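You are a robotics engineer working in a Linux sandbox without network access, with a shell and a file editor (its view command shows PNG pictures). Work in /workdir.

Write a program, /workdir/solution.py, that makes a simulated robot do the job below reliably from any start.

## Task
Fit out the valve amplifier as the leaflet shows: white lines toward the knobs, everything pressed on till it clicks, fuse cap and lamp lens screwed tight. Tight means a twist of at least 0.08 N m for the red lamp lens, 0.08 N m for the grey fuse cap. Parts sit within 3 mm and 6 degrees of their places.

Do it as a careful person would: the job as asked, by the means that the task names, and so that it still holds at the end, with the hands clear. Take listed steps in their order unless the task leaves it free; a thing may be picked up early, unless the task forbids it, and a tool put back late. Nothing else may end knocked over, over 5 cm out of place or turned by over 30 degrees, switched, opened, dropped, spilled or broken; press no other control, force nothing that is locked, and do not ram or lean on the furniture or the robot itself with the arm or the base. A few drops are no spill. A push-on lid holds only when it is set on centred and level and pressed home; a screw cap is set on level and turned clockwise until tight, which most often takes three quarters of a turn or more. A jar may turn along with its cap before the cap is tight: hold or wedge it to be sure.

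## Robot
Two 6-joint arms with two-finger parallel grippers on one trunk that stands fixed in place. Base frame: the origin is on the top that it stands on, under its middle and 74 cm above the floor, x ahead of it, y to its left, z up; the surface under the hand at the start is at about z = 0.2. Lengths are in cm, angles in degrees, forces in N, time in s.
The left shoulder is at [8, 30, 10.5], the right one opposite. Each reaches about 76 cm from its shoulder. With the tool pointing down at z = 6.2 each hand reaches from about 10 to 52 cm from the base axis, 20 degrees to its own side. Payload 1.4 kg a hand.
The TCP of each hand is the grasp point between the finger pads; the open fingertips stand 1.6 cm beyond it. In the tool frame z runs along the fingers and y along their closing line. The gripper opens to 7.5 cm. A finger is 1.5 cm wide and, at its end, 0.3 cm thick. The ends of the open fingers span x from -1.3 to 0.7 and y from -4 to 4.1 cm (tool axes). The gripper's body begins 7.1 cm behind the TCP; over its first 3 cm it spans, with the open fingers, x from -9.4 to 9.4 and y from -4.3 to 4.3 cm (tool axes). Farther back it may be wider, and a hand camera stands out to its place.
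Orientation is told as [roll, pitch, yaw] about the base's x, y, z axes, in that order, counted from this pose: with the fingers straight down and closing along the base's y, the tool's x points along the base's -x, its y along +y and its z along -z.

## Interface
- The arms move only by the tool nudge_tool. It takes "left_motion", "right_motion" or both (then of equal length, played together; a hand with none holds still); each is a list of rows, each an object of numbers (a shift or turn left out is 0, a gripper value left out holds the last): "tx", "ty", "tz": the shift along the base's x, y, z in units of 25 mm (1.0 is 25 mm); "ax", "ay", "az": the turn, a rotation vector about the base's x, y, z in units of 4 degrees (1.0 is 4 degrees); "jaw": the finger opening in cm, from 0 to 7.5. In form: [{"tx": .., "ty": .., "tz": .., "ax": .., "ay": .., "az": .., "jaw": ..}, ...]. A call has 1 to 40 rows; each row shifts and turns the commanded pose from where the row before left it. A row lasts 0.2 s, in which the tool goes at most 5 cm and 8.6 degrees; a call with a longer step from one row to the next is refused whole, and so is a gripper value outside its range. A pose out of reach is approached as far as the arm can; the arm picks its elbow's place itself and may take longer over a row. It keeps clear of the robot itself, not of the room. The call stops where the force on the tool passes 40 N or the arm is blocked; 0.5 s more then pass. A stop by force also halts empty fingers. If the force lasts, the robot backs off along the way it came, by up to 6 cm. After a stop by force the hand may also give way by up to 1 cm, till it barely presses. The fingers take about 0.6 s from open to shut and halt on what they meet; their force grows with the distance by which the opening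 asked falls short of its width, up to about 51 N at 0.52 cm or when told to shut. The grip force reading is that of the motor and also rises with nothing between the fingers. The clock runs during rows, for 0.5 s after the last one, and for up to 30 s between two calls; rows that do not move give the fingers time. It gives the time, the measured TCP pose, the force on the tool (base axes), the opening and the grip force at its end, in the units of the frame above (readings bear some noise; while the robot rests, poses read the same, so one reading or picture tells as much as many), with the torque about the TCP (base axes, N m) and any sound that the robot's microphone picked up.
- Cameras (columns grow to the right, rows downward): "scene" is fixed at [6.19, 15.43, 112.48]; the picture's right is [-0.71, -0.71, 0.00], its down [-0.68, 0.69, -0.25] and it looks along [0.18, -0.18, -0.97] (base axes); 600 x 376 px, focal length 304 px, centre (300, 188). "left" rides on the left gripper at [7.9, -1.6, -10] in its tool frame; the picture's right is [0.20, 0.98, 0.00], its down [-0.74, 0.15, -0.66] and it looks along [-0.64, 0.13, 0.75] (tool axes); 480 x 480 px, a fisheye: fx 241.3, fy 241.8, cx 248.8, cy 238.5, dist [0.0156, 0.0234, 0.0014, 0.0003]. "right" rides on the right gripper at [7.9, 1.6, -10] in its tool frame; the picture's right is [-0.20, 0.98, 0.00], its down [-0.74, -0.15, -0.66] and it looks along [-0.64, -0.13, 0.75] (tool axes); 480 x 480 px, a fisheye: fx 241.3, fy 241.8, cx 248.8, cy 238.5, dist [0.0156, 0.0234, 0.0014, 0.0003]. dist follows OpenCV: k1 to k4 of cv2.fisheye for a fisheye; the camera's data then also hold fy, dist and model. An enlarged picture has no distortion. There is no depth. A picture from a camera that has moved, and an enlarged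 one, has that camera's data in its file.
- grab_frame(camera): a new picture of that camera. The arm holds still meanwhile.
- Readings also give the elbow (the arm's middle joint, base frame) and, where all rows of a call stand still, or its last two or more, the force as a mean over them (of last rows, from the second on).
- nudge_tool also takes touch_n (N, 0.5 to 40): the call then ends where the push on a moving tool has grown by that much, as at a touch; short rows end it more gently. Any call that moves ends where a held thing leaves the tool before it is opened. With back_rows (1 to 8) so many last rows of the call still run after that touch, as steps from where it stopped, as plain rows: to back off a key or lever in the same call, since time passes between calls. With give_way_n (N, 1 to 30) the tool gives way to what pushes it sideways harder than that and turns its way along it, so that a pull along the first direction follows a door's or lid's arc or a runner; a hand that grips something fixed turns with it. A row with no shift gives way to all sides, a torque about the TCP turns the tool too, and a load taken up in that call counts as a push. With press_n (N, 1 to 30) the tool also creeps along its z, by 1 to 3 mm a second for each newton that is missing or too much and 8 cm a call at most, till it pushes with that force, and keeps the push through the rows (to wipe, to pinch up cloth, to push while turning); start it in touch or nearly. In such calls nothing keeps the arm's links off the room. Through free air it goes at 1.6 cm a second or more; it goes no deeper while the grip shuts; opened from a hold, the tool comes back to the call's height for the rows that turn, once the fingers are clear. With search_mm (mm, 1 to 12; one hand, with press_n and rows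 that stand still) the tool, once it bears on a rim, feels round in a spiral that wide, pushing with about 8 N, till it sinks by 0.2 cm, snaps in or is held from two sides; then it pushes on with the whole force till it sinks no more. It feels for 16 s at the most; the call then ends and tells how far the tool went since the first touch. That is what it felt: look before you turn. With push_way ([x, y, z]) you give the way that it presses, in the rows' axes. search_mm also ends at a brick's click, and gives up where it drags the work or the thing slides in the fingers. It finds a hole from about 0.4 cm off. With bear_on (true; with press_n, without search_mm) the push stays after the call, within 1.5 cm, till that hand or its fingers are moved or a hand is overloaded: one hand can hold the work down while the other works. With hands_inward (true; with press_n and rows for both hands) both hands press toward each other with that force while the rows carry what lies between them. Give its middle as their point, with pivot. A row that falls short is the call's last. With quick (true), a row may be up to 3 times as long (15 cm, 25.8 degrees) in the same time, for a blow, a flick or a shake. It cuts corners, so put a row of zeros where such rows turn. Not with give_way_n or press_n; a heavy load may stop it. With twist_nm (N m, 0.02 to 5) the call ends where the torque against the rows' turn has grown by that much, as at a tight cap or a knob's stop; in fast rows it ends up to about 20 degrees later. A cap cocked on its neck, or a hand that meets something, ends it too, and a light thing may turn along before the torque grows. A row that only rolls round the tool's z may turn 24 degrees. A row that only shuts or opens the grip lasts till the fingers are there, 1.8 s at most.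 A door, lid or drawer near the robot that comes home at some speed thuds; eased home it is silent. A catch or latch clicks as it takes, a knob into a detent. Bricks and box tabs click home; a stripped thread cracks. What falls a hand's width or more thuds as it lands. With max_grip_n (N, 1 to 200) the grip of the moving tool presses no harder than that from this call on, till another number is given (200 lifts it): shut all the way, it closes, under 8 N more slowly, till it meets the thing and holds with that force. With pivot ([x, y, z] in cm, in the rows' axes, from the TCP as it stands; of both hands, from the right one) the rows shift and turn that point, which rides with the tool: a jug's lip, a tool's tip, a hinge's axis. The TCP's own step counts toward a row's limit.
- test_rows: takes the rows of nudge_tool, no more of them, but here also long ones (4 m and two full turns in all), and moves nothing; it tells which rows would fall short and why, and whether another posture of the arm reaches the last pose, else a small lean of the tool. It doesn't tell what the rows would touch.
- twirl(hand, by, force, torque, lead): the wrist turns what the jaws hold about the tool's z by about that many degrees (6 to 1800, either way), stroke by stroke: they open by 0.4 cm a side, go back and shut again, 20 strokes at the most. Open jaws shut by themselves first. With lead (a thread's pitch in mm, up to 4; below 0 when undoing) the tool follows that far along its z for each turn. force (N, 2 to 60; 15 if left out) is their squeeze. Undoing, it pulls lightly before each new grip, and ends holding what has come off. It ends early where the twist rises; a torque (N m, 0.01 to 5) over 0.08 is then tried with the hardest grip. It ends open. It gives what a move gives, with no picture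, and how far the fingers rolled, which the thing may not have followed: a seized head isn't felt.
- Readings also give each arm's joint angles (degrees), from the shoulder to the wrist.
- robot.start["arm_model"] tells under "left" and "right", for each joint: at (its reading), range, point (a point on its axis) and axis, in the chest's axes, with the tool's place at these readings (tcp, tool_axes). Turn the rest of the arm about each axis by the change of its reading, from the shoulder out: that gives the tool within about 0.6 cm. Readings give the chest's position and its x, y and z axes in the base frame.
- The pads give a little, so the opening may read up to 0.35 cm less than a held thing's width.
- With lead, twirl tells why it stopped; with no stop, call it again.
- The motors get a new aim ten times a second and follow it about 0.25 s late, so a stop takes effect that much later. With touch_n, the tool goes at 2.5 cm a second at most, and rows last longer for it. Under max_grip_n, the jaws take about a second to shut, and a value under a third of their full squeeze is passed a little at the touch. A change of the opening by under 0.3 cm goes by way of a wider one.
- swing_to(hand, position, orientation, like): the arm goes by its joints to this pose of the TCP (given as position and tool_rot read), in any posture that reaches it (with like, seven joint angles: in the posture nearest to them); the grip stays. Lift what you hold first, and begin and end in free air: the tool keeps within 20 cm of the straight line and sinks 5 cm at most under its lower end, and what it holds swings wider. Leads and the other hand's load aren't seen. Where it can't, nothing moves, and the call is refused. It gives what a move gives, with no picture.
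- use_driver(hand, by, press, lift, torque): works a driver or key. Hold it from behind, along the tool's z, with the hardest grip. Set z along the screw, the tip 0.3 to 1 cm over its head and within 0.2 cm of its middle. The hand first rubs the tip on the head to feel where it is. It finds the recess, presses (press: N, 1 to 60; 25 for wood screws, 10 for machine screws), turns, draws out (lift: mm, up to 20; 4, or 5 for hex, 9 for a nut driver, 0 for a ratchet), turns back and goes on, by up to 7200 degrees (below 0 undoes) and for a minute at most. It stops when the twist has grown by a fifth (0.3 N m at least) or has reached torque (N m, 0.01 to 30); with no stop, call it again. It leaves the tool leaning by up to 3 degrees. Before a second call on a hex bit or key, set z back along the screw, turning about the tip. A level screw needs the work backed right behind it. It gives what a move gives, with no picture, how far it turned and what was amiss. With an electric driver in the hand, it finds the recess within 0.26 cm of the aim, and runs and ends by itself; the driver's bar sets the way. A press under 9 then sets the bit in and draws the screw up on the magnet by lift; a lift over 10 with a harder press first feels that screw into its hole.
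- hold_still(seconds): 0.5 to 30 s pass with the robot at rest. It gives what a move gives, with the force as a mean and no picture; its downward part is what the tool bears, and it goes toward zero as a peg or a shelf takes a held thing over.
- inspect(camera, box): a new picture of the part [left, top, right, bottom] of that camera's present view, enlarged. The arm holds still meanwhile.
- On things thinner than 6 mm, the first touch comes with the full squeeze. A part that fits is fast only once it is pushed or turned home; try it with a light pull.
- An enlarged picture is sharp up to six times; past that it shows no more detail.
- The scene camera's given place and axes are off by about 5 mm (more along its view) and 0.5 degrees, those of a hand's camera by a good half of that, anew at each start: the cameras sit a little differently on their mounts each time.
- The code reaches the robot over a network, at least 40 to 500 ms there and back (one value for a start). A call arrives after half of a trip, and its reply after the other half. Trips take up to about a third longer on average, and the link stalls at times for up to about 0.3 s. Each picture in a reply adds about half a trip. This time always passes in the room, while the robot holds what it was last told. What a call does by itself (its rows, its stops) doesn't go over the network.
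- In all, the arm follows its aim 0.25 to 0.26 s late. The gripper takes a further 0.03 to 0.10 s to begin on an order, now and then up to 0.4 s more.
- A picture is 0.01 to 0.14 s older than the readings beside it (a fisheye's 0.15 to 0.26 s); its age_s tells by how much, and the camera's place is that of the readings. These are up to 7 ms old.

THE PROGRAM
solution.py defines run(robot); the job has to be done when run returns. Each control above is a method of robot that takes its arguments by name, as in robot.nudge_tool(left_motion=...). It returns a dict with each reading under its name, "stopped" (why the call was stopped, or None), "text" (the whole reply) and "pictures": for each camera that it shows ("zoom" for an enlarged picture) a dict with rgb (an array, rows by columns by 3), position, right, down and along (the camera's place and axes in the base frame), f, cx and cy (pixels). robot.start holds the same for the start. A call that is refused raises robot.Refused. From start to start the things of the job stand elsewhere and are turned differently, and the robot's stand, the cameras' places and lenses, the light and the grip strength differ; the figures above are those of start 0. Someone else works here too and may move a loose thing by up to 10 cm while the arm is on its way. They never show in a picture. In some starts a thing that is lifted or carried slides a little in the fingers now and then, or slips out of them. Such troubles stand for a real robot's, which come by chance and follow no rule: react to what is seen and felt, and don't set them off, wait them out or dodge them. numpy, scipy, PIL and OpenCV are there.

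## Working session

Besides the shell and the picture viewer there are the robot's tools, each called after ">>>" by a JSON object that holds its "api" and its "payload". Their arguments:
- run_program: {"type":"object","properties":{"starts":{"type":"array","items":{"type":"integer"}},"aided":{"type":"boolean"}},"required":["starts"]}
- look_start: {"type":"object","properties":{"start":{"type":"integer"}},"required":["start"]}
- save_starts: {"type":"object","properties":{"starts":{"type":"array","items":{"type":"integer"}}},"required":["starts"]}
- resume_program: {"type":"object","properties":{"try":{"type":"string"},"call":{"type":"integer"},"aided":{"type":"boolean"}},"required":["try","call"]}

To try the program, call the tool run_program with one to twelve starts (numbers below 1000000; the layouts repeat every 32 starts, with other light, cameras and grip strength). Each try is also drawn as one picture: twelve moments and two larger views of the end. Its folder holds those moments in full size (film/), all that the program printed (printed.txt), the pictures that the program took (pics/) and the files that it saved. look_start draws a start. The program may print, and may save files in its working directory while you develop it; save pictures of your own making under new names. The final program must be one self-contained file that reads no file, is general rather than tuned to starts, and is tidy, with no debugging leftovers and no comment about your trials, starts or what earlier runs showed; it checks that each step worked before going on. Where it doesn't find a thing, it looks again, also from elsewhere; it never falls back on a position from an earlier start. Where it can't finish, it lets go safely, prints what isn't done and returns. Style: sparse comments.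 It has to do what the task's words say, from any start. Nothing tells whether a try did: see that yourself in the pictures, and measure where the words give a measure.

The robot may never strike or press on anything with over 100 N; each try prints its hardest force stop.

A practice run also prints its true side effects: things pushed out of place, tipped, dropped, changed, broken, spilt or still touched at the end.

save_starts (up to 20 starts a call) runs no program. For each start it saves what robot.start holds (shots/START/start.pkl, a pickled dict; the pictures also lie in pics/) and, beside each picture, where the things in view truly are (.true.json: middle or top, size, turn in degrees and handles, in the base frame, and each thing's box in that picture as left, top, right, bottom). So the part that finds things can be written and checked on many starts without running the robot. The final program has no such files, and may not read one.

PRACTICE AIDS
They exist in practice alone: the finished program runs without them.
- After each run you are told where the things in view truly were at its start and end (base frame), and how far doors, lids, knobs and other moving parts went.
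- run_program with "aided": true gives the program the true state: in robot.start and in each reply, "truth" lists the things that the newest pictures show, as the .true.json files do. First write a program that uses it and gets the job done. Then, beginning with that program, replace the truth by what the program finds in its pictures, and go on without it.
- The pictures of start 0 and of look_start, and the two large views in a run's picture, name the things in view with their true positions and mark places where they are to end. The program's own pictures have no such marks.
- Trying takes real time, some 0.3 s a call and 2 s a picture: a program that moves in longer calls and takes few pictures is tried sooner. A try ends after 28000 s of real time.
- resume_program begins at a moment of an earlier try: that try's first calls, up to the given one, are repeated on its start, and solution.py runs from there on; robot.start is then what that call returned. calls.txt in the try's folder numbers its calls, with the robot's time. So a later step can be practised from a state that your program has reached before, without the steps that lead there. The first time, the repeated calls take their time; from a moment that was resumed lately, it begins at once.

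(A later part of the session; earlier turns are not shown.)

```bash
cd /workdir && cat src/arm.py src/route.py src/parts.py
```

```text
class Snag(Exception):
    """A step did not go as it should."""


LAG = np.array([0.42, 1.1, 1.3, 1.25, 1.05, 0.85])  # degrees by which friction keeps a joint behind its aim
PLAY = np.array([0.135, 0.04, 0.03, 0.04, 0.1, 0.09])
CHOICES = np.array([[k >> j & 1 for j in range(6)] for k in range(1, 64)])
STIFFNESS = np.radians([80, 80, 80, 10, 10, 10])  # N m a degree
# An arm's errors: six joint offsets, then shift and turn of its camera, then of its foot.
ERROR_MEAN = np.r_[0, 0.8, -0.65, 0, 0, 0, 0, 0, -0.15, 0, 0, 0, 0, 0, -0.5, 0, -0.8, 0]
ERROR_SPREAD = np.r_[0.9, 0.45, 0.5, 3, 3, 3, [0.3] * 3, [0.2] * 3, 1.3, 0.5, 0.4, 0.4, 0.5, 0.01]


def read_pose(reply, hand):
    R = Rotation.from_euler("xyz", reply[hand + "_tool_rot"], degrees=True).as_matrix()
    return pose(R @ TOOL_DOWN, reply[hand + "_position"])


def difference(A, B):
    """Shift and turn that lead from pose A to pose B."""
    return np.concatenate([B[..., :3, 3] - A[..., :3, 3], rotvec(B[..., :3, :3] @ np.swapaxes(A[..., :3, :3], -1, -2))], -1)


class Arm:
    """One arm: what its readings say, where it truly is, and how to move it."""

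    def __init__(self, robot, hand):
        self.robot, self.hand = robot, hand
        self.lens = View(robot.start["pictures"][hand])
        self.told_mount = inv(read_pose(robot.start, hand)) @ self.lens.told
        self.stand = np.eye(4)
        self.sights = []
        self.jaw = 7.5
        self.load = np.zeros((0, 4))
        self.links, self.stick = np.zeros(6), np.array([LAG, LAG])
        self.note(robot.start)
        self.aim, self.adrift = self.q.copy(), True
        self.set_error(ERROR_MEAN)

    def note(self, reply):
        hand = self.hand
        self.reply, self.gap = reply, reply[hand + "_finger_gap"]
        q = from_reading(hand, reply[hand + "_joint angles"])
        weight = np.repeat([2.0, 1.0], 3)
        miss = difference(fk(hand, q), read_pose(reply, hand)) * weight
        self.q = q + np.linalg.lstsq(np.r_[jacobian(hand, q) * weight[:, None], np.eye(6)], np.r_[miss, np.zeros(6)], rcond=None)[0]
        self.links = np.clip(self.links, self.q - PLAY, self.q + PLAY)  # the angles beyond the gears' play
        return reply

    def set_error(self, x):
        self.error, self.offset = x, x[:6]
        self.mount = nudged(self.told_mount, x[6:12])
        foot = pose(p=(SHOULDER_X, SIDE[self.hand] * SHOULDER_Y, SHOULDER_Z))
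        self.base = self.stand @ nudged(foot, x[12:]) @ inv(foot)

    def pose_at(self, q):
        return self.base @ fk(self.hand, q + self.offset)

    @property
    def tool(self):
        return self.pose_at(self.links)

    def joints_for(self, T):
        q, margin = ik(self.hand, inv(self.base) @ T)
        q, span = q - self.offset, limits(self.hand)
        return q, np.minimum(margin + 2, np.minimum(q - span[:, 0], span[:, 1] - q).min(-1))

    def learn(self, view, places):
        """Refits the arm's errors with one more view whose true pose is known from the given landmarks."""
        seen = view.project(places).ravel()
        J = np.stack([view.project(places, nudged(view.T, d)).ravel() - seen for d in np.eye(6) * 0.01], 1) / 0.01
        spread = np.linalg.inv(J.T @ J / 0.08 ** 2 + np.eye(6) * 0.01) + np.diag(np.repeat([0.03, 0.07], 3) ** 2)
        self.sights.append((self.links, view.T, np.linalg.inv(np.linalg.cholesky(spread))))
        q, T, white = map(np.array, zip(*self.sights))

        def misfit(x):
            self.set_error(x)
            return np.r_[(white @ difference(T, self.pose_at(q) @ self.mount)[..., None]).ravel(), (x - ERROR_MEAN) / ERROR_SPREAD]
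        self.set_error(least_squares(misfit, self.error, loss="soft_l1", f_scale=2.0, x_scale=ERROR_SPREAD).x)

    def balls(self, q, jaw=None, load=None):
        T, joints = chain(self.hand, q + self.offset)
        T = self.base @ T
        own = np.r_[hand_balls(self.hand, self.jaw if jaw is None else jaw), self.load if load is None else load]
        centres, radii = link_balls(apply(self.base, joints))
        return np.concatenate([own[:, :3] @ T[:, :3, :3].transpose(0, 2, 1) + T[:, None, :3, 3], centres], 1), np.r_[own[:, 3], radii]

    def solids(self):
        T, joints = chain(self.hand, self.q + self.offset)
        joints = apply(self.base, joints)
        return [rod(a, b, 7.0) for a, b in zip(joints, joints[1:])] + [box((-10, -7, -22), (10, 7, 2), self.base @ T)]

    def look(self, place=None, half=None):
        """A picture of the hand camera: all of it, or enlarged about a place."""
        T = self.tool @ self.mount
        if place is None:
            return View(self.robot.grab_frame(camera=self.hand)["pictures"][self.hand], T)
        uv = self.lens.project(place, T)
        size = float(np.clip(self.lens.f[0] * math.atan2(half, np.linalg.norm(place - T[:3, 3])), 40, 170))
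        uv = np.clip(uv, size, 480 - size)
        frame_box = [float(v) for v in np.r_[uv - size, uv + size]]
        return View(self.robot.inspect(camera=self.hand, box=frame_box)["pictures"]["zoom"], T)

    def follow(self, aims, jaw=None, **options):
        """Plays joint aims as rows; tells whether all of them ran."""
        span = limits(self.hand)
        aims = self.spaced([self.aim] + list(np.clip(aims, span[:, 0] + 0.2, span[:, 1] - 0.2)), 4.8, 8.4)
        for at in range(0, len(aims), 40):
            part = np.r_[[self.aim], aims[at:at + 40]]
            T = fk(self.hand, part)
            steps = difference(T[:-1], T[1:]) / np.repeat([2.5, 4.0], 3)
            rows = [dict(zip(("tx", "ty", "tz", "ax", "ay", "az"), map(float, step))) for step in steps]
            if jaw is not None:
                rows[0]["jaw"] = self.jaw = float(np.clip(jaw, 0, 7.5))
            reply = self.note(self.robot.nudge_tool(**{self.hand + "_motion": rows}, **options))
            self.aim = part[-1]
            self.links = np.where(np.ptp(part, axis=0) > 4, self.q - np.clip(self.aim - self.q, -PLAY, PLAY), self.links)
            if reply["stopped"] or "out of reach" in reply["text"]:
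                self.aim, self.adrift = self.q.copy(), True
                return False
        return True

    def wait(self, rows=1, jaw=None, **options):
        return self.follow([self.aim] * rows, jaw, **options)

    def anchor(self):
        """Gives the motors a known aim again after a call that ended on its own."""
        T = fk(self.hand, self.q)
        angles = Rotation.from_matrix(T[:3, :3] @ TOOL_DOWN).as_euler("xyz", degrees=True)
        aim = self.q.copy()
        try:
            self.note(self.robot.swing_to(hand=self.hand, position=[float(v) for v in T[:3, 3]],
                                          orientation=[float(v) for v in angles], like=to_reading(self.hand, aim)))
            self.aim, self.adrift = aim, bool(self.reply["stopped"])
        except self.robot.Refused:
            pass

    def spaced(self, path, pace, turn):
        """Joint aims along a path, so spaced that no row exceeds the pace (cm) or the turn (degrees)."""
        aims = []
        for a, b in zip(path, path[1:]):
            fine = np.linspace(a, b, 41)
            T = fk(self.hand, fine)
            d = difference(T[:-1], T[1:])
            rows = np.maximum(np.linalg.norm(d[:, :3], axis=1) / pace, np.linalg.norm(d[:, 3:], axis=1) / turn)
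            rows = np.r_[0, np.cumsum(np.maximum(rows, np.abs(b - a).max() / 40 / (1.5 * turn)) + 1e-9)]
            marks = np.interp(np.linspace(0, rows[-1], math.ceil(rows[-1]) + 1)[1:], rows, np.linspace(0, 1, 41))
            aims += [a + m * (b - a) for m in marks]
        return aims

    def travel(self, path, jaw=None):
        if self.adrift:
            self.anchor()
        way = path[-1] - path[-2]
        end = path[-1] + LAG * np.clip(way, -0.8, 0.8)
        if not self.follow(self.spaced([self.aim] + list(path[1:-1]) + [end], 4.2, 8.2), jaw):
            raise Snag("the %s arm was stopped on its way" % self.hand)

    def line(self, A, B, pace, turn=3.0):
        """Joint angles along the straight way between two tool poses."""
        d = difference(A, B)
        count = max(1, math.ceil(np.linalg.norm(d[:3]) / pace), math.ceil(np.linalg.norm(d[3:]) / turn))
        q, margin = self.joints_for(np.array([nudged(A, d * k / count) for k in range(count + 1)]))
        if margin[1:].min() < -0.5:
            raise Snag("out of the %s arm's reach" % self.hand)
        return q

    def lead(self, q):
        """Aims that make the joints pass through the angles q[1:] in spite of their friction."""
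        ahead = np.clip(self.aim - self.q, -LAG * 1.3, LAG * 1.3)
        aims, rest = [], q[0].copy()
        for b in q[1:]:
            moving = np.abs(b - rest) > 0.08
            ahead = np.where(moving, np.sign(b - rest) * (LAG * 0.85 + PLAY), ahead)
            rest = np.where(moving, b, rest)
            aims.append(b + ahead)
        return aims

    def glide(self, T, pace=1.0, **options):
        return self.follow(self.lead(self.line(self.tool, T, pace)), **options)

    def pulse(self, want):
        """Overcomes the friction of some joints for a moment, so that they slip by about the wanted degrees."""
        way, before = np.sign(want), self.q
        side = (want > 0).astype(int), np.arange(6)
        kick = self.stick[side] + np.minimum(1.3 * np.abs(want), np.abs(want) + 0.2)
        easy = (self.stick[1] - self.stick[0]) / 2
        rest = before + np.where(way == 0, np.clip(self.aim - before, easy - 0.5 * LAG, easy + 0.5 * LAG), easy + want + 0.2 * way * LAG)
        if not self.follow([np.where(way == 0, rest, before + way * kick), rest]):
            raise Snag("the %s arm was stopped" % self.hand)
        went = way * (self.q - before)
        change = np.where(went < 0.03, 0.16 * LAG + 0.6 * np.abs(want), 0.7 * (np.abs(want) - went))
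        self.stick[side] = np.clip(self.stick[side] + np.abs(way) * np.clip(change, -0.4 * LAG, 0.5 * LAG), -0.3 * LAG, 3 * LAG)

    def home_in(self, T, point, slack, tries=14):
        """Works the tool toward a pose till its point is within the slack: (aside, up, tilt, turn)."""
        slack = np.array(slack, float)[[0, 0, 1, 2, 2, 3]]
        for left in range(tries, -1, -1):
            miss = difference(self.tool @ pose(p=point), T @ pose(p=point)) / slack
            worst = max(np.hypot(*miss[:2]), abs(miss[2]), np.hypot(*miss[3:5]), abs(miss[5]))
            if worst < 1 + 0.08 * (tries - left) or not left:
                return worst
            J = jacobian(self.hand, self.links + self.offset, point)
            J = np.kron(np.eye(2), self.base[:3, :3]) @ J / slack[:, None]
            steps = np.linalg.pinv(J * CHOICES[:, None]) @ miss * CHOICES
            scatter = ((0.07 + 0.3 * np.abs(steps)) ** 2 * CHOICES) @ (J ** 2).sum(0) + 0.02 * CHOICES.sum(1)
            want = steps[np.argmin(((steps @ J.T - miss) ** 2).sum(1) + 0.35 * scatter)]
            self.pulse(np.where(want == 0, 0, want + self.links + np.sign(want) * PLAY - self.q))

    def yielding(self, point, force):
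        """How far the aims must lie from the joints for a point of the tool to push with a force."""
        J = jacobian(self.hand, self.links + self.offset, point)[:3]
        return np.degrees(J.T @ self.base[:3, :3].T @ force / 100) / STIFFNESS

    def fingers(self):
        """Boxes about the fingers, as far as they hide things from a camera."""
        T, y = self.tool, self.gap / 2 - 0.05
        return [Solid(T @ pose(p=(x, side * (y + thick), z)), (wide, thick, long)) for side in (1, -1) for x, z, wide, thick, long in
                ((-0.4, 1.1, 1.15, 0.3, 0.6), (-1.3, -0.5, 2.05, 0.65, 1.0), (-3.2, -4.3, 4.0, 1.5, 2.8))]


RAISED = np.array([0.0, -15.0, 80.0, 65.0, 0.0, 0.0])
EFFORT = np.array([0.7, 0.7, 0.6, 0.45, 0.4, 0.35])  # about the cm that a degree of each joint moves the hand


def route(start, goal, room_at, rng):
    """A joint path that keeps clear of everything; room_at gives the clearance of postures."""
    ends = np.array([start, goal])
    tight = np.minimum(room_at(ends) - 0.25, 3.0)

    def length(a, b):
        return np.linalg.norm((b - a) * EFFORT, axis=-1)

    def free(a, b):
        q = np.linspace(a, b, int(length(a, b) / 1.3) + 2)
        need = np.minimum((tight + 0.12 * length(q[:, None], ends)).min(1), 3.0)
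        return all((room_at(q[k::4]) >= need[k::4]).all() for k in (2, 0)) and (room_at(q[1::2]) >= need[1::2]).all()

    def shortened(path):
        for k in range(len(path) - 1, 1, -1):
            if free(path[0], path[k]):
                return [path[0]] + shortened(path[k:])
        return path if len(path) < 3 else [path[0]] + shortened(path[1:])

    def raised(q, share):
        return q + (RAISED - q) * share * np.array([0, 1, 1, 1, 0.7, 0])

    if free(start, goal):
        return [start, goal]
    for share in (0.25, 0.5, 0.75, 1.0):
        path = [start, raised(start, share), raised(goal, share), goal]
        if all(free(path[k], path[k + 1]) for k in (1, 0, 2)):
            return shortened(path)
    trees = [[(start, None)], [(goal, None)]]
    for _ in range(500):
        via = raised(start + (goal - start) * rng.uniform(-0.1, 1.1, 6), rng.uniform(0, 1)) + rng.normal(0, 10, 6)
        via = np.clip(via, (-140, -40, 35, -80, -80, -112), (140, 100, 165, 84, 80, 112))
        reached = []
        for tree in trees:
            node = min(tree, key=lambda n: length(n[0], via))
            if free(node[0], via):
                tree.append((via, node))
                reached.append(tree[-1])
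            else:
                step = node[0] + (via - node[0]) * min(0.5, 6 / length(node[0], via))
                if free(node[0], step):
                    tree.append((step, node))
        if len(reached) == 2:
            halves = [[], []]
            for half, node in zip(halves, reached):
                while node:
                    half.append(node[0])
                    node = node[1]
            return shortened(halves[0][::-1] + halves[1][1:])
    raise Snag("no clear way for the arm")


class Kind:
    """A sort of part. Its frame has z along its axis, from its foot, and x toward its white line."""

    def __init__(self, name, body, grips, keyed=False):
        self.name, self.body, self.grips, self.keyed = name, body, grips, keyed
        self.length, self.radius = body[-1][1], max(r for _, _, r in body)
        self.balls = np.array([(0, 0, s, r) for a, b, r in body for s in
                               np.linspace(min(a + 0.8 * r, (a + b) / 2), max(b - 0.8 * r, (a + b) / 2), math.ceil((b - a) / r))])

    def solids(self, T):
        return [Solid(T @ pose(p=(0, 0, (a + b) / 2)), (r, (b - a) / 2)) for a, b, r in self.body]

    def width(self, s):
        return 2 * max(r for a, b, r in self.body if b > s - 0.5 and a < s + 2)


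PLUG = [(0, 1.4, 1.0), (1.4, 3.4, 1.5)]
CAPACITOR = Kind("blue capacitor", [(0, 1.4, 1.0), (1.4, 2.6, 1.5), (2.6, 8.9, 1.75)], (6.4, 5.0, 7.8), True)
SMALL = Kind("small red valve", PLUG + [(3.4, 7.8, 1.4)], (5.0, 5.9), True)
TALL = Kind("tall black valve", PLUG + [(3.4, 10.0, 1.65)], (6.8, 5.4, 8.1), True)
BIG = Kind("big brown valve", PLUG + [(3.4, 5.5, 1.8), (5.5, 8.9, 2.2), (8.9, 11.6, 1.6)], (7.7,), True)
CAN = Kind("screening can", [(0, 8.5, 1.9)], (6.4, 7.4))
FUSE = Kind("fuse", [(0, 3.2, 0.3)], (2.9,))
CAP = Kind("grey fuse cap", [(0, 2.3, 1.1)], (1.4,))
LENS = Kind("red lamp lens", [(0, 1.9, 1.15)], (1.2,))
BIG_KNOB = Kind("big cream knob", [(0, 2.0, 1.6)], (1.2,))
KNOB = Kind("small black knob", [(0, 2.0, 1.1)], (1.2,))
PAD = np.array([-0.2, 0.0, 1.0])  # the point of the tool that is laid on a part's axis


def grasp_poses(turn, tilt, height):
    """Tool poses in a part's frame. At turn 0 the camera is on the white line's side; tilt lowers the camera."""
    turn, tilt, height = np.broadcast_arrays(turn, tilt, height)
    G = np.zeros(turn.shape + (4, 4))
    G[..., :3, :3] = spin(2, turn + 180) @ spin(1, -tilt) @ TOOL_DOWN
    G[..., :3, 3] = height[..., None] * UP - G[..., :3, :3] @ PAD
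    G[..., 3, 3] = 1
    return G
```

```bash
cd /workdir && cat exp/shapes0.py exp/dev.py exp/e6.py exp/e7.py exp/e8.py
```

```text
def dome(s,r,top): return [v for a in np.radians([0,12,25,40,55,70]) for v in (s+(top-s)*math.sin(a),r*math.cos(a))]
BASE_R=[(1.4,1.5,1.5),(3.4,1.5,1),(4.3,1.2,.5)];BASE_F=[(1.5,1.5,1.5,3.3,1.5)];BASE_O=[(1.4,3.4,1.5)]
SH={CAPACITOR:Shape([(1.4,1.5,1),(2.6,1.72,1),(8.88,1.66,.6),(8.92,1.35,1)],[(1,1.5,1.5,2.5,1.5),(1,2.8,1.75,8.7,1.75)],[(1.4,2.6,1.5),(2.6,8.8,1.74),(8,8.9,1.65)]),
SMALL:Shape(BASE_R+[(5.8,1.2,.3),(6.65,1.42,.3)],BASE_F+[(.5,3.6,1.43,6.6,1.43),(1,*dome(6.65,1.42,7.8))],BASE_O+[(6.65,7.2,1.3),(4.3,5.8,1.15)]),
TALL:Shape(BASE_R+[(8,1.2,.3),(8.85,1.62,.3)],BASE_F+[(.5,4.2,1.65,8.6,1.65),(1,*dome(8.85,1.62,10))],BASE_O+[(8.85,9.4,1.5),(4.3,8,1.15)]),
BIG:Shape(BASE_R+[(9.6,1.2,.3),(10.45,1.5,.3)],BASE_F+[(.4,3.6,1.45,5,1.78,7.2,2.2,8,2.2,8.6,2.05,9.8,1.5),(1,*dome(10.45,1.5,11.6))],BASE_O+[(10.45,11,1.4),(4.3,9.6,1.15)]),
CAN:Shape([(0,1.92,1),(8.5,1.7,1),(8.5,.78,1)],[(1,0,1.92,1,1.92,1.2,1.88,8.1,1.88)],[(0,8.2,1.88),(8,8.5,1.7)]),
FUSE:Shape([(3.2,.27,1),(2.6,.31,.5),(.6,.31,.5),(0,.27,1)],[(1,0,.305,3.2,.305)],[(0,3.2,.3)]),
CAP:Shape([(0,1.09,1),(2.3,1.0,1)],[(1,0,1.1,2.2,1.1)],[(0,2.2,1.09)]),
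LENS:Shape([(0,1.12,1),(1.9,1.04,1)],[(1,0,1.13,1.8,1.13)],[(0,1.8,1.12)]),
BIG_KNOB:Shape([(0,1.57,1),(2,1.5,1)],[(1,0,1.58,1.9,1.58)],[(0,1.9,1.57)]),
KNOB:Shape([(0,1.08,1),(2,1.0,1)],[(1,0,1.09,1.9,1.09)],[(0,1.9,1.08)])}
def draw(v,sh,T,size=None,spacing=.2):
    im=cv2.resize(v.rgb,None,fx=2,fy=2,interpolation=cv2.INTER_CUBIC)
    P,N,w=(a[0] for a in sh.outline(T[None,:3,3],T[None,:3,2],v.eye,spacing));P=P[(w>0)&v.sees(P)]
    for p in v.project(P): cv2.circle(im,tuple(np.rint((p*2+.5)*16).astype(int).tolist()),32,(255,0,255),-1,cv2.LINE_AA,4)
    return cv2.resize(im,(size,size*im.shape[0]//im.shape[1]),interpolation=cv2.INTER_AREA) if size else im

for k in SH: k.shape=SH[k];k.line=(1.65,3.15,1.53)
CAPACITOR.line=(3.2,8.3,1.78)


import time, pickle, builtins, os, sys, traceback
np.set_printoptions(precision=2,suppress=True,linewidth=220)
def log(*a):
    with open('log.txt','a') as f: builtins.print('[%d %.0fs p%d]'%(DEV['n'],DEV['clock'],DEV['pics']),*a,file=f)
DEV={'n':0,'clock':0,'pics':0,'truth':{},'t0':time.time()}
class Spy:
    def __init__(self,robot):
        self.r=robot;self.start=robot.start;self.Refused=robot.Refused
        DEV['last']=robot.start.get('truth')
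    def __getattr__(self,k):
        def f(**kw):
            DEV['n']+=1
            try: r=getattr(self.r,k)(**kw)
            except self.Refused as e: log('REFUSED',k,e);raise
            DEV['clock']=r.get('clock',DEV['clock']);DEV['pics']+=len(r['pictures'])
            if r['pictures']: DEV['last']=r.get('truth')
            else:
                x=[l for l in r['text'].split('\n') if not l.startswith(('clock','left_','right_','chest')) and 'joints allow' not in l]
                if x or r['stopped']: log('  TEXT',k,r['stopped'],x)
            return r
        return f


def tool(p, az=0, tilt=0, roll=0):
    return pose(spin(2, az) @ spin(1, -tilt) @ spin(2, roll) @ TOOL_DOWN, p)

class Job:
    def __init__(self,robot):
        self.robot=robot
        self.arms={h:Arm(robot,h) for h in SIDE}
        self.rng=np.random.default_rng(1)
        self.scene=View(robot.start['pictures']['scene'])
        self.loose=[]
    def scene_look(self,place=None,half=None):
        s=self.scene
        if place is None: return View(self.robot.grab_frame(camera='scene')['pictures']['scene'],s.T)
        h,w=s.rgb.shape[:2]
        k=np.clip(half*s.f[0]/np.linalg.norm(place-s.eye),h/12,h/2)*np.array([w/h,1])
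        uv=np.clip(s.project(place),k,np.array([w,h])-k)
        return View(self.robot.inspect(camera='scene',box=[float(v) for v in np.r_[uv-k,uv+k]])['pictures']['zoom'],s.T)
    def room(self,arm,q,skip=(),**kw):
        P,r=arm.balls(q,**kw)
        other=[a for a in self.arms.values() if a is not arm][0]
        return np.minimum(clearance(P,r,self.fixed+self.loose+other.solids()),(P[...,2]-r).min(1)-MAT) if len(q) else np.zeros(0)
    def go(self,arm,q,jaw=None):
        t=time.process_time();path=route(arm.q,q,lambda q:self.room(arm,q),self.rng)
        log('go',arm.hand,q,len(path),'cpu %.2f'%(time.process_time()-t));arm.travel(path,jaw)
    def park(self,arm):
        self.go(arm,RAISED+[SIDE[arm.hand]*75,0,0,0,0,0])
    def setup(self):
        for arm in self.arms.values():
            q,m=ik(arm.hand,np.array([nudged(fk(arm.hand,arm.q),np.array([0,0,12,0,-t,0])) for t in range(20,65,5)]));q=q[np.argmax(np.minimum(m,3))]
            arm.travel([arm.q,q,RAISED,RAISED+[SIDE[arm.hand]*75,0,0,0,0,0]])
        whole=self.scene_look()
        T=guess_chassis(whole)[0];log('guess',T[:3,3],rotvec(T[:3,:3]))
        self.scene.T=inv(T)@self.scene.told
        v=self.scene_look(np.array([2,0,7.8]),15)
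        told=v.T
        S,uv=sight_sockets(v,SOCKETS,2.0,(3,3))
        def place(x): return nudged(pose(spin(2,x[8]),[x[6],x[7],0])@told,x)
        x=least_squares(lambda x:np.r_[(v.project(S,place(x))-uv).ravel()/0.1,x/[.5,.5,.8,.4,.4,.4,20,20,20]],np.zeros(9)).x
        self.scene.T=place(x);stand=pose(spin(2,x[8]),[x[6],x[7],0])@inv(T)
        log('scene',x,len(S),(v.project(S,place(x))-uv).std(),'chassis',inv(stand)[:3,3],rotvec(stand[:3,:3]))
        self.fixed=bench_solids(stand)+chassis_solids(np.eye(4))
        self.loose=[box((-40,-70,0),(35,70,12.5))]
        for arm in self.arms.values():
            arm.stand=stand;arm.set_error(arm.error)
    def calibrate(self,arm,count=8):
        rng=self.rng;N=30000
        T=np.zeros((N,4,4));T[:,3,3]=1
        T[:,:3,:3]=spin(2,rng.uniform(-180,180,N))@spin(1,-rng.uniform(0,55,N))@spin(2,rng.uniform(-120,120,N))@TOOL_DOWN
        T[:,:3,3]=rng.uniform((-16,-22,16),(9,22,25),(N,3))
        q,m=arm.joints_for(T);C=T@arm.mount
        d=unit((SOCKETS-C[:,None,:3,3])@T[:,:3,:3])
        seen=(d@arm.mount[:3,2]>0.62)&(d[...,0]>-0.42)&(unit(C[:,None,:3,3]-SOCKETS)[...,2]>0.6)
        ok=(m>6)&(seen.sum(1)>=6)&(C[:,0,3]<6)
        q=q[ok];q=q[self.room(arm,q)>3];log('cal cands',len(q))
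        pick=[np.argmin(np.abs(q-np.median(q,0)).sum(1))]
        for _ in range(count-1):
            pick.append(np.argmax(np.min([np.linalg.norm((q-q[k])/q.std(0),axis=1) for k in pick],0)))
        todo=list(q[pick[1:]]);nxt=q[pick[0]]
        while True:
            self.go(arm,nxt);arm.wait(2)
            v=arm.look();T0=v.T;o=sight_sockets(v,SOCKETS,2.8,(1.5,4))
            if o:
                A=v.T@inv(T0);log(' sight',len(o[0]),'miss',apply(A,SOCKETS.mean(0))-SOCKETS.mean(0),rotvec(A[:3,:3]),'lag',arm.aim-arm.q)
                arm.learn(v,o[0])
            if not todo: break
            nxt=todo.pop(np.argmin([np.linalg.norm((t-arm.q)*EFFORT) for t in todo]))
        log('error',arm.error)

NAMES={'blue can capacitor':CAPACITOR,'small red valve':SMALL,'big brown valve':BIG,'tall black valve':TALL,'screening can':CAN,'big cream knob':BIG_KNOB,'small black knob':KNOB,'red lamp lens':LENS,'grey fuse cap':CAP,'white cartridge fuse':FUSE}
def truth_parts(truth,yc):
    out=[]
    for t in truth or []:
        k=NAMES.get(t['name'])
        if not k: continue
        R=spin(2,t['yaw']-90) if t.get('tilt',0)<30 else spin(2,t['yaw'])@spin(1,90)
        out.append([k,pose(R,np.array(t['centre'])-[35,yc,0]-R[:,2]*k.length/2),t])
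    return out
def seat(p): return pose(spin(2,180),p)
RACK=[box((-12.7,20,0),(12.7,32.4,2.0))]
def save(job,name):
    r=job.robot;job.robot=None
    for a in job.arms.values(): a.robot=None
    pickle.dump(({k:v for k,v in job.__dict__.items() if k in('yc','G')},job.scene.T,{h:{k:v for k,v in a.__dict__.items() if k not in('lens','reply')} for h,a in job.arms.items()},[(k.name,T) for k,T,*_ in job.parts],DEV['n']),open(name+'.pkl','wb'));job.robot=r
    for a in job.arms.values(): a.robot=r
    log('saved',name)
def set_loose(job,skip=None):
    job.loose=RACK+[s for p in job.parts if p is not skip for s in p[0].solids(p[1])]
def plan(job,part,goal,lift,hands=('left','right'),tilts=np.arange(0,61,5)):
    k,P=part[:2];set_loose(job,part);best=None
    tu,ti,he=[a.ravel() for a in np.meshgrid(np.arange(-180,180,10.),tilts,k.grips[:1])];G=grasp_poses(tu,ti,he)
    for h in hands:
        arm=job.arms[h];jaw=min(7.5,2*k.radius+2.4)
        def ev(T,up,**kw):
            q,m=arm.joints_for(T);m=np.minimum(m,arm.joints_for(pose(p=(0,0,up))@T)[1]);c=np.full(len(q),1e3);ok=m>3
            r=job.room(arm,q[ok],jaw=jaw,load=np.zeros((0,4)));c[ok]=np.where(r>0.05,ti[ok]/20+np.maximum(0,15-m[ok])/10+np.abs(q[ok,4])/40+np.abs(q[ok,5])/200+np.maximum(0,1-r),1e3);return c
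        a=ev(P@G,3);b=ev(goal@G,lift)
        if k.keyed: c=a+b;i=j=c.argmin();c=c[i]
        else: c=a[:,None]+b[None]+1e3*(ti[:,None]!=ti[None]);i,j=np.unravel_index(c.argmin(),c.shape);c=c[i,j]
        if best is None or c<best[0]: best=(c,arm,G[i],goal@G[j]@inv(G[i]),jaw,tu[i],ti[i])
    log('plan',k.name,best[0],best[1].hand,best[5:]);return best[1:5]
def settle(arm,T,point=(0,0,0),tol=0.12,n=6):
    qt=arm.joints_for(T)[0]
    for i in range(n):
        e=apply(T,point)-apply(arm.tool,point)
        if np.linalg.norm(e*[1,1,.5])<tol: break
        d=qt-arm.links;lag=arm.aim-arm.q
        same=(d*lag>0)&(abs(lag)>.5*LAG)
        arm.follow([np.where(abs(d)<0.07,arm.aim,np.where(same,arm.aim+d,np.where(d*lag>0,np.sign(d)*np.maximum(abs(lag),LAG*.7),np.sign(d)*LAG*.7)+arm.q+d))])
    log(' settle',i,apply(T,point)-apply(arm.tool,point),difference(arm.tool,T)[3:])
def show(job,arm,tag,goal):
    P=arm.tool@inv(job.G);r=arm.reply;h=arm.hand
    log(' ',tag,'off',difference(goal,P),'F',r[h+'_ft_force'],'M',r[h+'_moment'],'gap',arm.gap,r[h+'_grip_force'],'lag',arm.aim-arm.q)
def tr(job,k,near):
    L=[p for p in truth_parts(DEV['last'],job.yc) if p[0] is k]
    if L:
        p=min(L,key=lambda p:np.linalg.norm(p[1][:3,3]-near[:3,3]));log('   truth',p[1][:3,3],'off',p[1][:3,3]-near[:3,3],p[2]['yaw'],p[2].get('tilt'),p[2]['foot_top_z']);return p[1]
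def up(T,z): return pose(p=(0,0,z))@T
def pick(job,part,goal,lift,**kw):
    k,P=part[:2]
    arm,G,goal,jaw=plan(job,part,goal,lift,**kw)
    for a in job.arms.values():
        if a is not arm and abs(a.q[0]-SIDE[a.hand]*75)>5: job.park(a)
    set_loose(job);T=P@G
    pre=T@pose(p=(0,0,-(k.length-k.grips[0]+2.5)))
    if arm.joints_for(pre)[1]<1: pre=up(T,3)
    job.go(arm,arm.joints_for(pre)[0],jaw);settle(arm,pre,tol=.25,n=3);arm.glide(T);settle(arm,T)
    arm.wait(4,0,max_grip_n=200);T2=arm.tool
    c=apply(inv(T2)@P,(0,0,k.grips[0]));job.G=inv(P)@T2@pose(p=(0,c[1],0));show(job,arm,'grip',P)
    arm.glide(up(T2,3),.7);set_loose(job,part)
    arm.load=np.c_[apply(inv(job.G),k.balls[:,:3]),k.balls[:,3]]
    H=up(goal,lift)@job.G
    job.go(arm,arm.joints_for(H)[0]);settle(arm,H,inv(job.G)[:3,3])
    arm.wait();P=arm.tool@inv(job.G);v=arm.look(apply(P,(0,0,k.length*.4)),k.length*.3+2);show(job,arm,'hover',goal);tr(job,k,goal)
    job.data.append((k.name,'hover',v.__dict__,P,arm.tool,arm.gap,arm.hand))
    return arm,goal
def release(job,arm,part,goal):
    k=part[0]
    arm.wait(3,arm.gap+1.5);arm.load=np.zeros((0,4));arm.anchor()
    T=arm.tool@pose(p=(0,0,-(k.length-k.grips[0]+2)))
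    arm.glide(T if arm.joints_for(T)[1]>0 else up(arm.tool,2));arm.wait()
    v=arm.look(apply(goal,(0,0,k.length*.4)),k.length*.3+2);T=tr(job,k,goal);part[1]=goal if T is None else T;set_loose(job)
    job.data.append((k.name,'done',v.__dict__,goal,arm.tool,arm.gap,arm.hand));pickle.dump(job.data,open('data.pkl','wb'))
def begin(robot):
    robot=Spy(robot);job=Job(robot);job.setup();job.data=[]
    job.yc=round((inv(job.arms['left'].stand)[1,3]-2.5)/5)*5+2.5
    job.scene_look();job.parts=truth_parts(DEV['last'],job.yc)
    for arm in list(job.arms.values())[::-1]:
        job.calibrate(arm)
        if arm.hand=='right': job.park(arm)
    save(job,'cal');return job
def find(job,k,n=0): return [p for p in job.parts if p[0] is k and p[1][2,2]>.9][n]

def vantage(job,arm,place,dist,want=None,weight=3.0,hide=None,N=3000):
    rng=job.rng;to=apply(inv(arm.base),place)-(6,30*SIDE[arm.hand],0)
    R=arm.base[:3,:3]@spin(2,math.degrees(math.atan2(to[1],to[0]))+rng.normal(0,35,N))@spin(1,-rng.uniform(-15,70,N))@spin(0,rng.normal(0,20,N))@spin(2,rng.uniform(-115,115,N))@TOOL_DOWN
    d=unit(np.c_[rng.uniform(-0.22,0.05,N),rng.uniform(-.15,.25,N)*SIDE[arm.hand],np.ones(N)])
    ray=np.einsum('nij,nj->ni',R,d);far=dist*rng.uniform(.9,1.5,N)
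    eye=place-ray*far[:,None]
    T=np.zeros((N,4,4));T[:,3,3]=1;T[:,:3,:3]=R;T[:,:3,3]=eye-R@arm.mount[:3,3]
    q,m=arm.joints_for(T)
    cost=weight*want(-ray)+far/dist+np.linalg.norm((q-arm.q)*EFFORT,axis=1)/100+100*(m<5)
    order=np.argsort(cost)[:900];order=order[cost[order]<50]
    for k in range(0,len(order),100):
        i=order[k:k+100];ok=job.room(arm,q[i])>2.5
        if hide is not None:
            pts=place+(eye[i,None]-place)*np.linspace(.12,1,24)[:,None];ok&=clearance(pts,np.full(24,1.),hide)>0
        if ok.any(): i=i[ok][0];return q[i],cost[i],-ray[i]
def pack(v):
    d=dict(v.__dict__);d['blurs']={};d['screens']=[(x.T,x.half) for x in v.screens];d['rgb']=cv2.imencode('.png',v.rgb)[1].tobytes();return d
def unpack(d):
    v=View.__new__(View);v.doubt=.12;v.__dict__.update(d);v.blurs={};v.screens=[Solid(*x) for x in d.get('screens',[])]
    if isinstance(v.rgb,bytes): v.rgb=cv2.imdecode(np.frombuffer(v.rgb,np.uint8),1)
    return v
def survey(job):
    out=[];s=job.scene;h,w=s.rgb.shape[:2]
    qs=lambda:{h:a.q.copy() for h,a in job.arms.items()}
    G=lattice(np.array([0,0,2.]),(33,46),2).reshape(-1,3);G=G[~((G[:,0]>16)&(abs(G[:,1])<22))];uv=s.project(G);uv=uv[s.inside(uv)]
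    n=4 if s.f[0]<380 else 3
    for i in range(n):
        for j in range(n):
            b=np.clip(np.array([i*w/n-6,j*h/n-6,(i+1)*w/n+6,(j+1)*h/n+6]),0,[w,h,w,h])
            if ((uv>b[:2]+6)&(uv<b[2:]-6)).all(1).sum()>4:
                out.append(('scene',pack(View(job.robot.inspect(camera='scene',box=[float(x) for x in b])['pictures']['zoom'],s.T)),qs(),DEV['last']))
    st=[(-21,-7),(-21,-30),(0,-31),(20,-31),(13.5,-4),(-21,14),(-21,36),(0,31),(20,33)]
    for h in ('right','left'):
        arm=job.arms[h];job.calibrate(arm)
        for p in st:
            p=np.array([*p,2.]);
            if (apply(inv(arm.stand),p)[1]>0)!=(h=='left'): continue
            o=vantage(job,arm,p,32,lambda d:np.arccos(d[:,2]))
            log('station',p,o)
            if o is None: continue
            job.go(arm,o[0]);arm.wait();out.append((h,pack(arm.look(p,15)),qs(),DEV['last']))
        job.park(arm)
    return out

HOLE=Shape([(0,.16,.6)],[],[(-2,-1,.01)])
SOCKET=Cluster([(Shape([(-1.5,1.65,.4),(-.12,1.65,.7),(0,1.53,.7),(0,.43,1)],[(.7,-1.5,1.65,-.12,1.65)],[(-1.5,-.12,1.65),(-.2,0,1.53)]),np.zeros(3))]+[(HOLE,.875*spin(2,22.5+45*k)[:,0]) for k in range(8)])
SHAFT=Shape([(.2,.3,1),(1.33,.3,1),(1.5,.13,1)],[(1,.2,.3,1.33,.3)],[(0,1.33,.3)])
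LAMP=Shape([(0,.75,1),(.92,.75,1),(1.08,.6,1),(1.08,.4,1)],[(1,0,.75,.92,.75)],[(0,.92,.75),(.9,1.08,.6),(1,1.35,.4)])
HOLDER=Shape([(0,.73,1),(2.1,.73,1),(2.2,.65,.4),(2.2,.45,.4),(2.1,.35,1)],[(1,0,.73,2.1,.73)],[(0,2.1,.73)])
FRONT=np.array([(-6.8,y,DECK) for y in (11.8,5.65,0,-6.2,-12.2)])
def vantage(job,arm,place,dist,want=None,weight=3.0,hide=None,N=20000):
    rng=job.rng
    d=unit(rng.normal(size=(N*14,3)));d=d[(d@arm.mount[:3,2]>.73)&(d[:,0]>-.33)];N=len(d)
    to=unit(rng.normal(size=(N,3)));to[:,2]=abs(to[:,2]);far=dist*rng.uniform(.9,2.4,N)
    def fr(z):
        x=unit(np.cross(z,rng.normal(size=(N,3))));return np.stack([x,np.cross(z,x),z],-1)
    R=fr(-to)@fr(d).transpose(0,2,1);eye=place+to*far[:,None]
    T=np.zeros((N,4,4));T[:,3,3]=1;T[:,:3,:3]=R;T[:,:3,3]=eye-R@arm.mount[:3,3]
    q,m=arm.joints_for(T)
    cost=weight*want(to)+far/dist+np.linalg.norm((q-arm.q)*EFFORT,axis=1)/100+100*(m<5)
    order=np.argsort(cost)[:2000];order=order[cost[order]<50]
    for s in hide or []:
        for o in ((0,0,0),(0,0,1.5)):
            if len(order): order=order[~s.hides(eye[order],place+o)]
    for k in range(0,len(order),100):
        i=order[k:k+100];ok=job.room(arm,q[i])>3
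        if ok.any(): i=i[ok][0];return q[i],cost[i],to[i],far[i]
def plan(job,part,goal,lift,hands=('left','right'),tilts=np.arange(0,61,5),like=20):
    k,P=part[:2];set_loose(job,part);best=None
    tu,ti,he=[a.ravel() for a in np.meshgrid(np.arange(-180,180,10.),tilts,k.grips[:1])];G=grasp_poses(tu,ti,he)
    for h in hands:
        arm=job.arms[h];jaw=min(7.5,2*k.radius+2.4);other=job.arms['left' if h=='right' else 'right'];sv=other.q;other.q=RAISED+[SIDE[other.hand]*75,0,0,0,0,0]
        def ev(T,up,**kw):
            q,m=arm.joints_for(T);m=np.minimum(m,arm.joints_for(pose(p=(0,0,up))@T)[1]);c=np.full(len(q),1e3);ok=m>3
            r=job.room(arm,q[ok],jaw=jaw,load=np.zeros((0,4)));c[ok]=np.where(r>0.05,abs(ti[ok]-like)/20+np.maximum(0,20-m[ok])/10+np.abs(q[ok,4])/40+np.abs(q[ok,5])/200+np.maximum(0,1-r),1e3);return c
        a=ev(P@G,3);b=ev(goal@G,lift);other.q=sv
        if k.keyed: c=a+b+1e3*(abs(tu)>60);i=j=c.argmin();c=c[i]
        else: c=a[:,None]+b[None]+1e3*(ti[:,None]!=ti[None]);i,j=np.unravel_index(c.argmin(),c.shape);c=c[i,j]
        if best is None or c<best[0]: best=(c,arm,G[i],goal@G[j]@inv(G[i]),jaw,tu[i],ti[i])
    log('plan',k.name,best[0],best[1].hand,best[5:])
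    if best[0]>900: raise KeyError
    return best[1:5]
def home(arm,T,point,slack):
    n=DEV['n'];w=arm.home_in(T,point,slack);log('  home',DEV['n']-n,'%.1f'%w,difference(T@pose(p=point),arm.tool@pose(p=point)))
def register(v,shape,place,extra):
    keep=v.screens;v.screens=keep+extra;v.doubt=.001;T0=pose(p=place)
    T,sh=align(shape,[v],T0,near(T0,.15,.01),(.6,.3,.1),.1);v.screens=keep;v.doubt=.01
    v.T=pose(p=place-T[:3,3])@v.T;return T[:3,3]-place,round(sh,2)
class X: pass
def state(x,tag):
    r=x.arm.reply;h=x.arm.hand;d=difference(x.goal,x.arm.tool@x.held)
    log(' ',tag,d,'F',r[h+'_ft_force'],r[h+'_moment'][2],'gap',x.arm.gap);x.job.rec.append((tag,h,x.arm.aim.copy(),x.arm.q.copy(),r[h+'_ft_force'],r[h+'_moment']));return d
def measure(x,tag,own=True,side=True,adopt=True,loose=(.3,3)):
    arm,k,job=x.arm,x.k,x.job;P=arm.tool@x.held;V=[];tl=arm.tool
    pad=apply(inv(x.held),PAD);base=near(P@pose(p=pad),*loose)
    kn=lambda T:base(T@pose(p=pad))
    sc=arm.fingers()+job.loose[1:]*0+chassis_solids(np.eye(4))[1:]
    if own: V.append(arm.look(apply(P,(0,0,min(k.length,8)*.35-.5)),min(k.length,8)*.3+2.2))
    if side and x.side: V.append(x.other.look(apply(P,(0,0,k.length*.3)),k.length*.35+2.5))
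    t=tr(job,k,x.goal);raw=[]
    for v,n in zip(V,['own']*own+['side']):
        v.screens=sc;raw.append(pack(v));o=register(v,x.shape,x.place,k.solids(P))
        T,sh=align(k.shape,[v],P,kn,(.8,.3,.1),.1);a=white_line(k,[v],T) if k.keyed else None
        log('   ',n,'target',*o,'part',difference(x.goal,T@pose(spin(2,a or 0))),'%.2f'%sh,a is not None)
    T,sh=align(k.shape,V,P,kn,(.8,.3,.1),.1);a=white_line(k,V,T) if k.keyed else None;T=T@pose(spin(2,a or 0))
    log('  ',tag,'BOTH',difference(x.goal,T),'%.2f'%sh,'vs belief',difference(P,T))
    for v,n in zip(V,'ab'): cv2.imwrite('m%03d%s.png'%(DEV['n'],n),draw(v,k.shape,T)[...,::-1])
    job.data.append((k.name,tag,raw,P,T,tl,arm.gap,arm.hand,x.place,t));pickle.dump((job.data,job.rec),open('data.pkl','wb'))
    if adopt: x.held=inv(tl)@T
def fetch(job,part,goal,entry,shape,place,**kw):
    k,P=part[:2];x=X();x.job,x.k,x.part,x.shape,x.place,x.entry=job,k,part,shape,place,entry
    arm,G,goal,jaw=plan(job,part,goal,entry+1,**kw);x.arm,x.goal=arm,goal;x.other=[a for a in job.arms.values() if a is not arm][0]
    if abs(x.other.q[0]-SIDE[x.other.hand]*75)>5: job.park(x.other)
    set_loose(job);T=P@G
    pre=T@pose(p=(0,0,-(k.length-k.grips[0]+2.5)))
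    if arm.joints_for(pre)[1]<1: pre=up(T,3)
    job.go(arm,arm.joints_for(pre)[0],jaw);arm.glide(T);home(arm,T,PAD,(.1,.15,1.5,2))
    arm.wait(4,0,max_grip_n=200);T2=arm.tool
    c=apply(inv(T2)@P,(0,0,k.grips[0]));x.held=inv(inv(P)@T2@pose(p=(0,c[1],0)))
    arm.glide(up(T2,3),.7);set_loose(job,part)
    arm.load=np.c_[apply(x.held,k.balls[:,:3]),k.balls[:,3]]
    job.go(arm,arm.joints_for(up(goal,entry+1.5)@inv(x.held))[0]);home(arm,up(goal,entry+.7)@inv(x.held),x.held[:3,3],(.2,.25,2,2))
    e=unit(((arm.tool@arm.mount)[:3,3]-place)*[1,1,0]);tip=goal[:3,3]+[0,0,entry]
    o=vantage(job,x.other,tip,22,lambda d:abs(unit(d*[1,1,0])@e)**2*2+abs(d[:,2]-.5),hide=arm.fingers()+[box((-10,-5,-22),(11,5,-6),arm.tool)]+[s for s in job.fixed+job.loose if s.distance(tip[None])[0]>.6])
    log(' side',o);x.side=o is not None
    if x.side: job.go(x.other,o[0]);x.other.wait()
    return x
def line_up(x,off=(0,0,0),yaw=0,h=.45):
    home(x.arm,pose(p=off)@up(x.goal,x.entry+h)@pose(spin(2,yaw))@inv(x.held),x.held[:3,3],(.05,.2,1.5,1.3))
def peck(x,depth=.3):
    arm=x.arm;J=jacobian(arm.hand,arm.q+arm.offset,x.held[:3,3]);dz=(arm.tool@x.held)[2,3]-(x.goal[2,3]+x.entry-depth)
    dq=-dz/J[2,1];e=np.eye(6)[1];a=arm.aim*(1-e)+e*(arm.q+arm.stick[1])
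    arm.follow([a+e*dq*f for f in np.linspace(0,1,int(dz/.12)+2)]);return state(x,'peck')
def press(x,forces):
    arm=x.arm
    for F in forces:
        P=arm.tool@x.held;z=max(P[2,3]-x.goal[2,3]-.3,-.5)
        q=arm.joints_for(up(x.goal,z)@inv(x.held))[0]+(arm.stick[1]-arm.stick[0])/2
        arm.follow(np.linspace(arm.aim,q+arm.yielding(x.held[:3,3],np.array([0,0,-F])),4)[1:]);state(x,'press%d'%F)
        if 'snap' in arm.reply['text']: return True
def relax(x):
    arm=x.arm;arm.follow(np.linspace(arm.aim,arm.q+(arm.stick[1]-arm.stick[0])/2,4)[1:]);state(x,'relax')
def leave(x):
    arm,k=x.arm,x.k;arm.wait(3,arm.gap+1.5);arm.load=np.zeros((0,4))
    T=arm.tool@pose(p=(0,0,-(k.length-k.grips[0]+2)))
    arm.glide(T if arm.joints_for(T)[1]>0 else up(arm.tool,2));arm.wait()
    arm.look(apply(x.goal,(0,0,k.length*.4)),k.length*.3+2);T=tr(x.job,k,x.goal);x.part[1]=x.goal if T is None else T;set_loose(x.job)
def start(robot):
    job=begin(robot);job.rec=[];return job
def loose_ones(job,k): return [p for p in job.parts if p[0] is k and p[2].get('tilt',0)<8 and p[1][2,3]<3]
```

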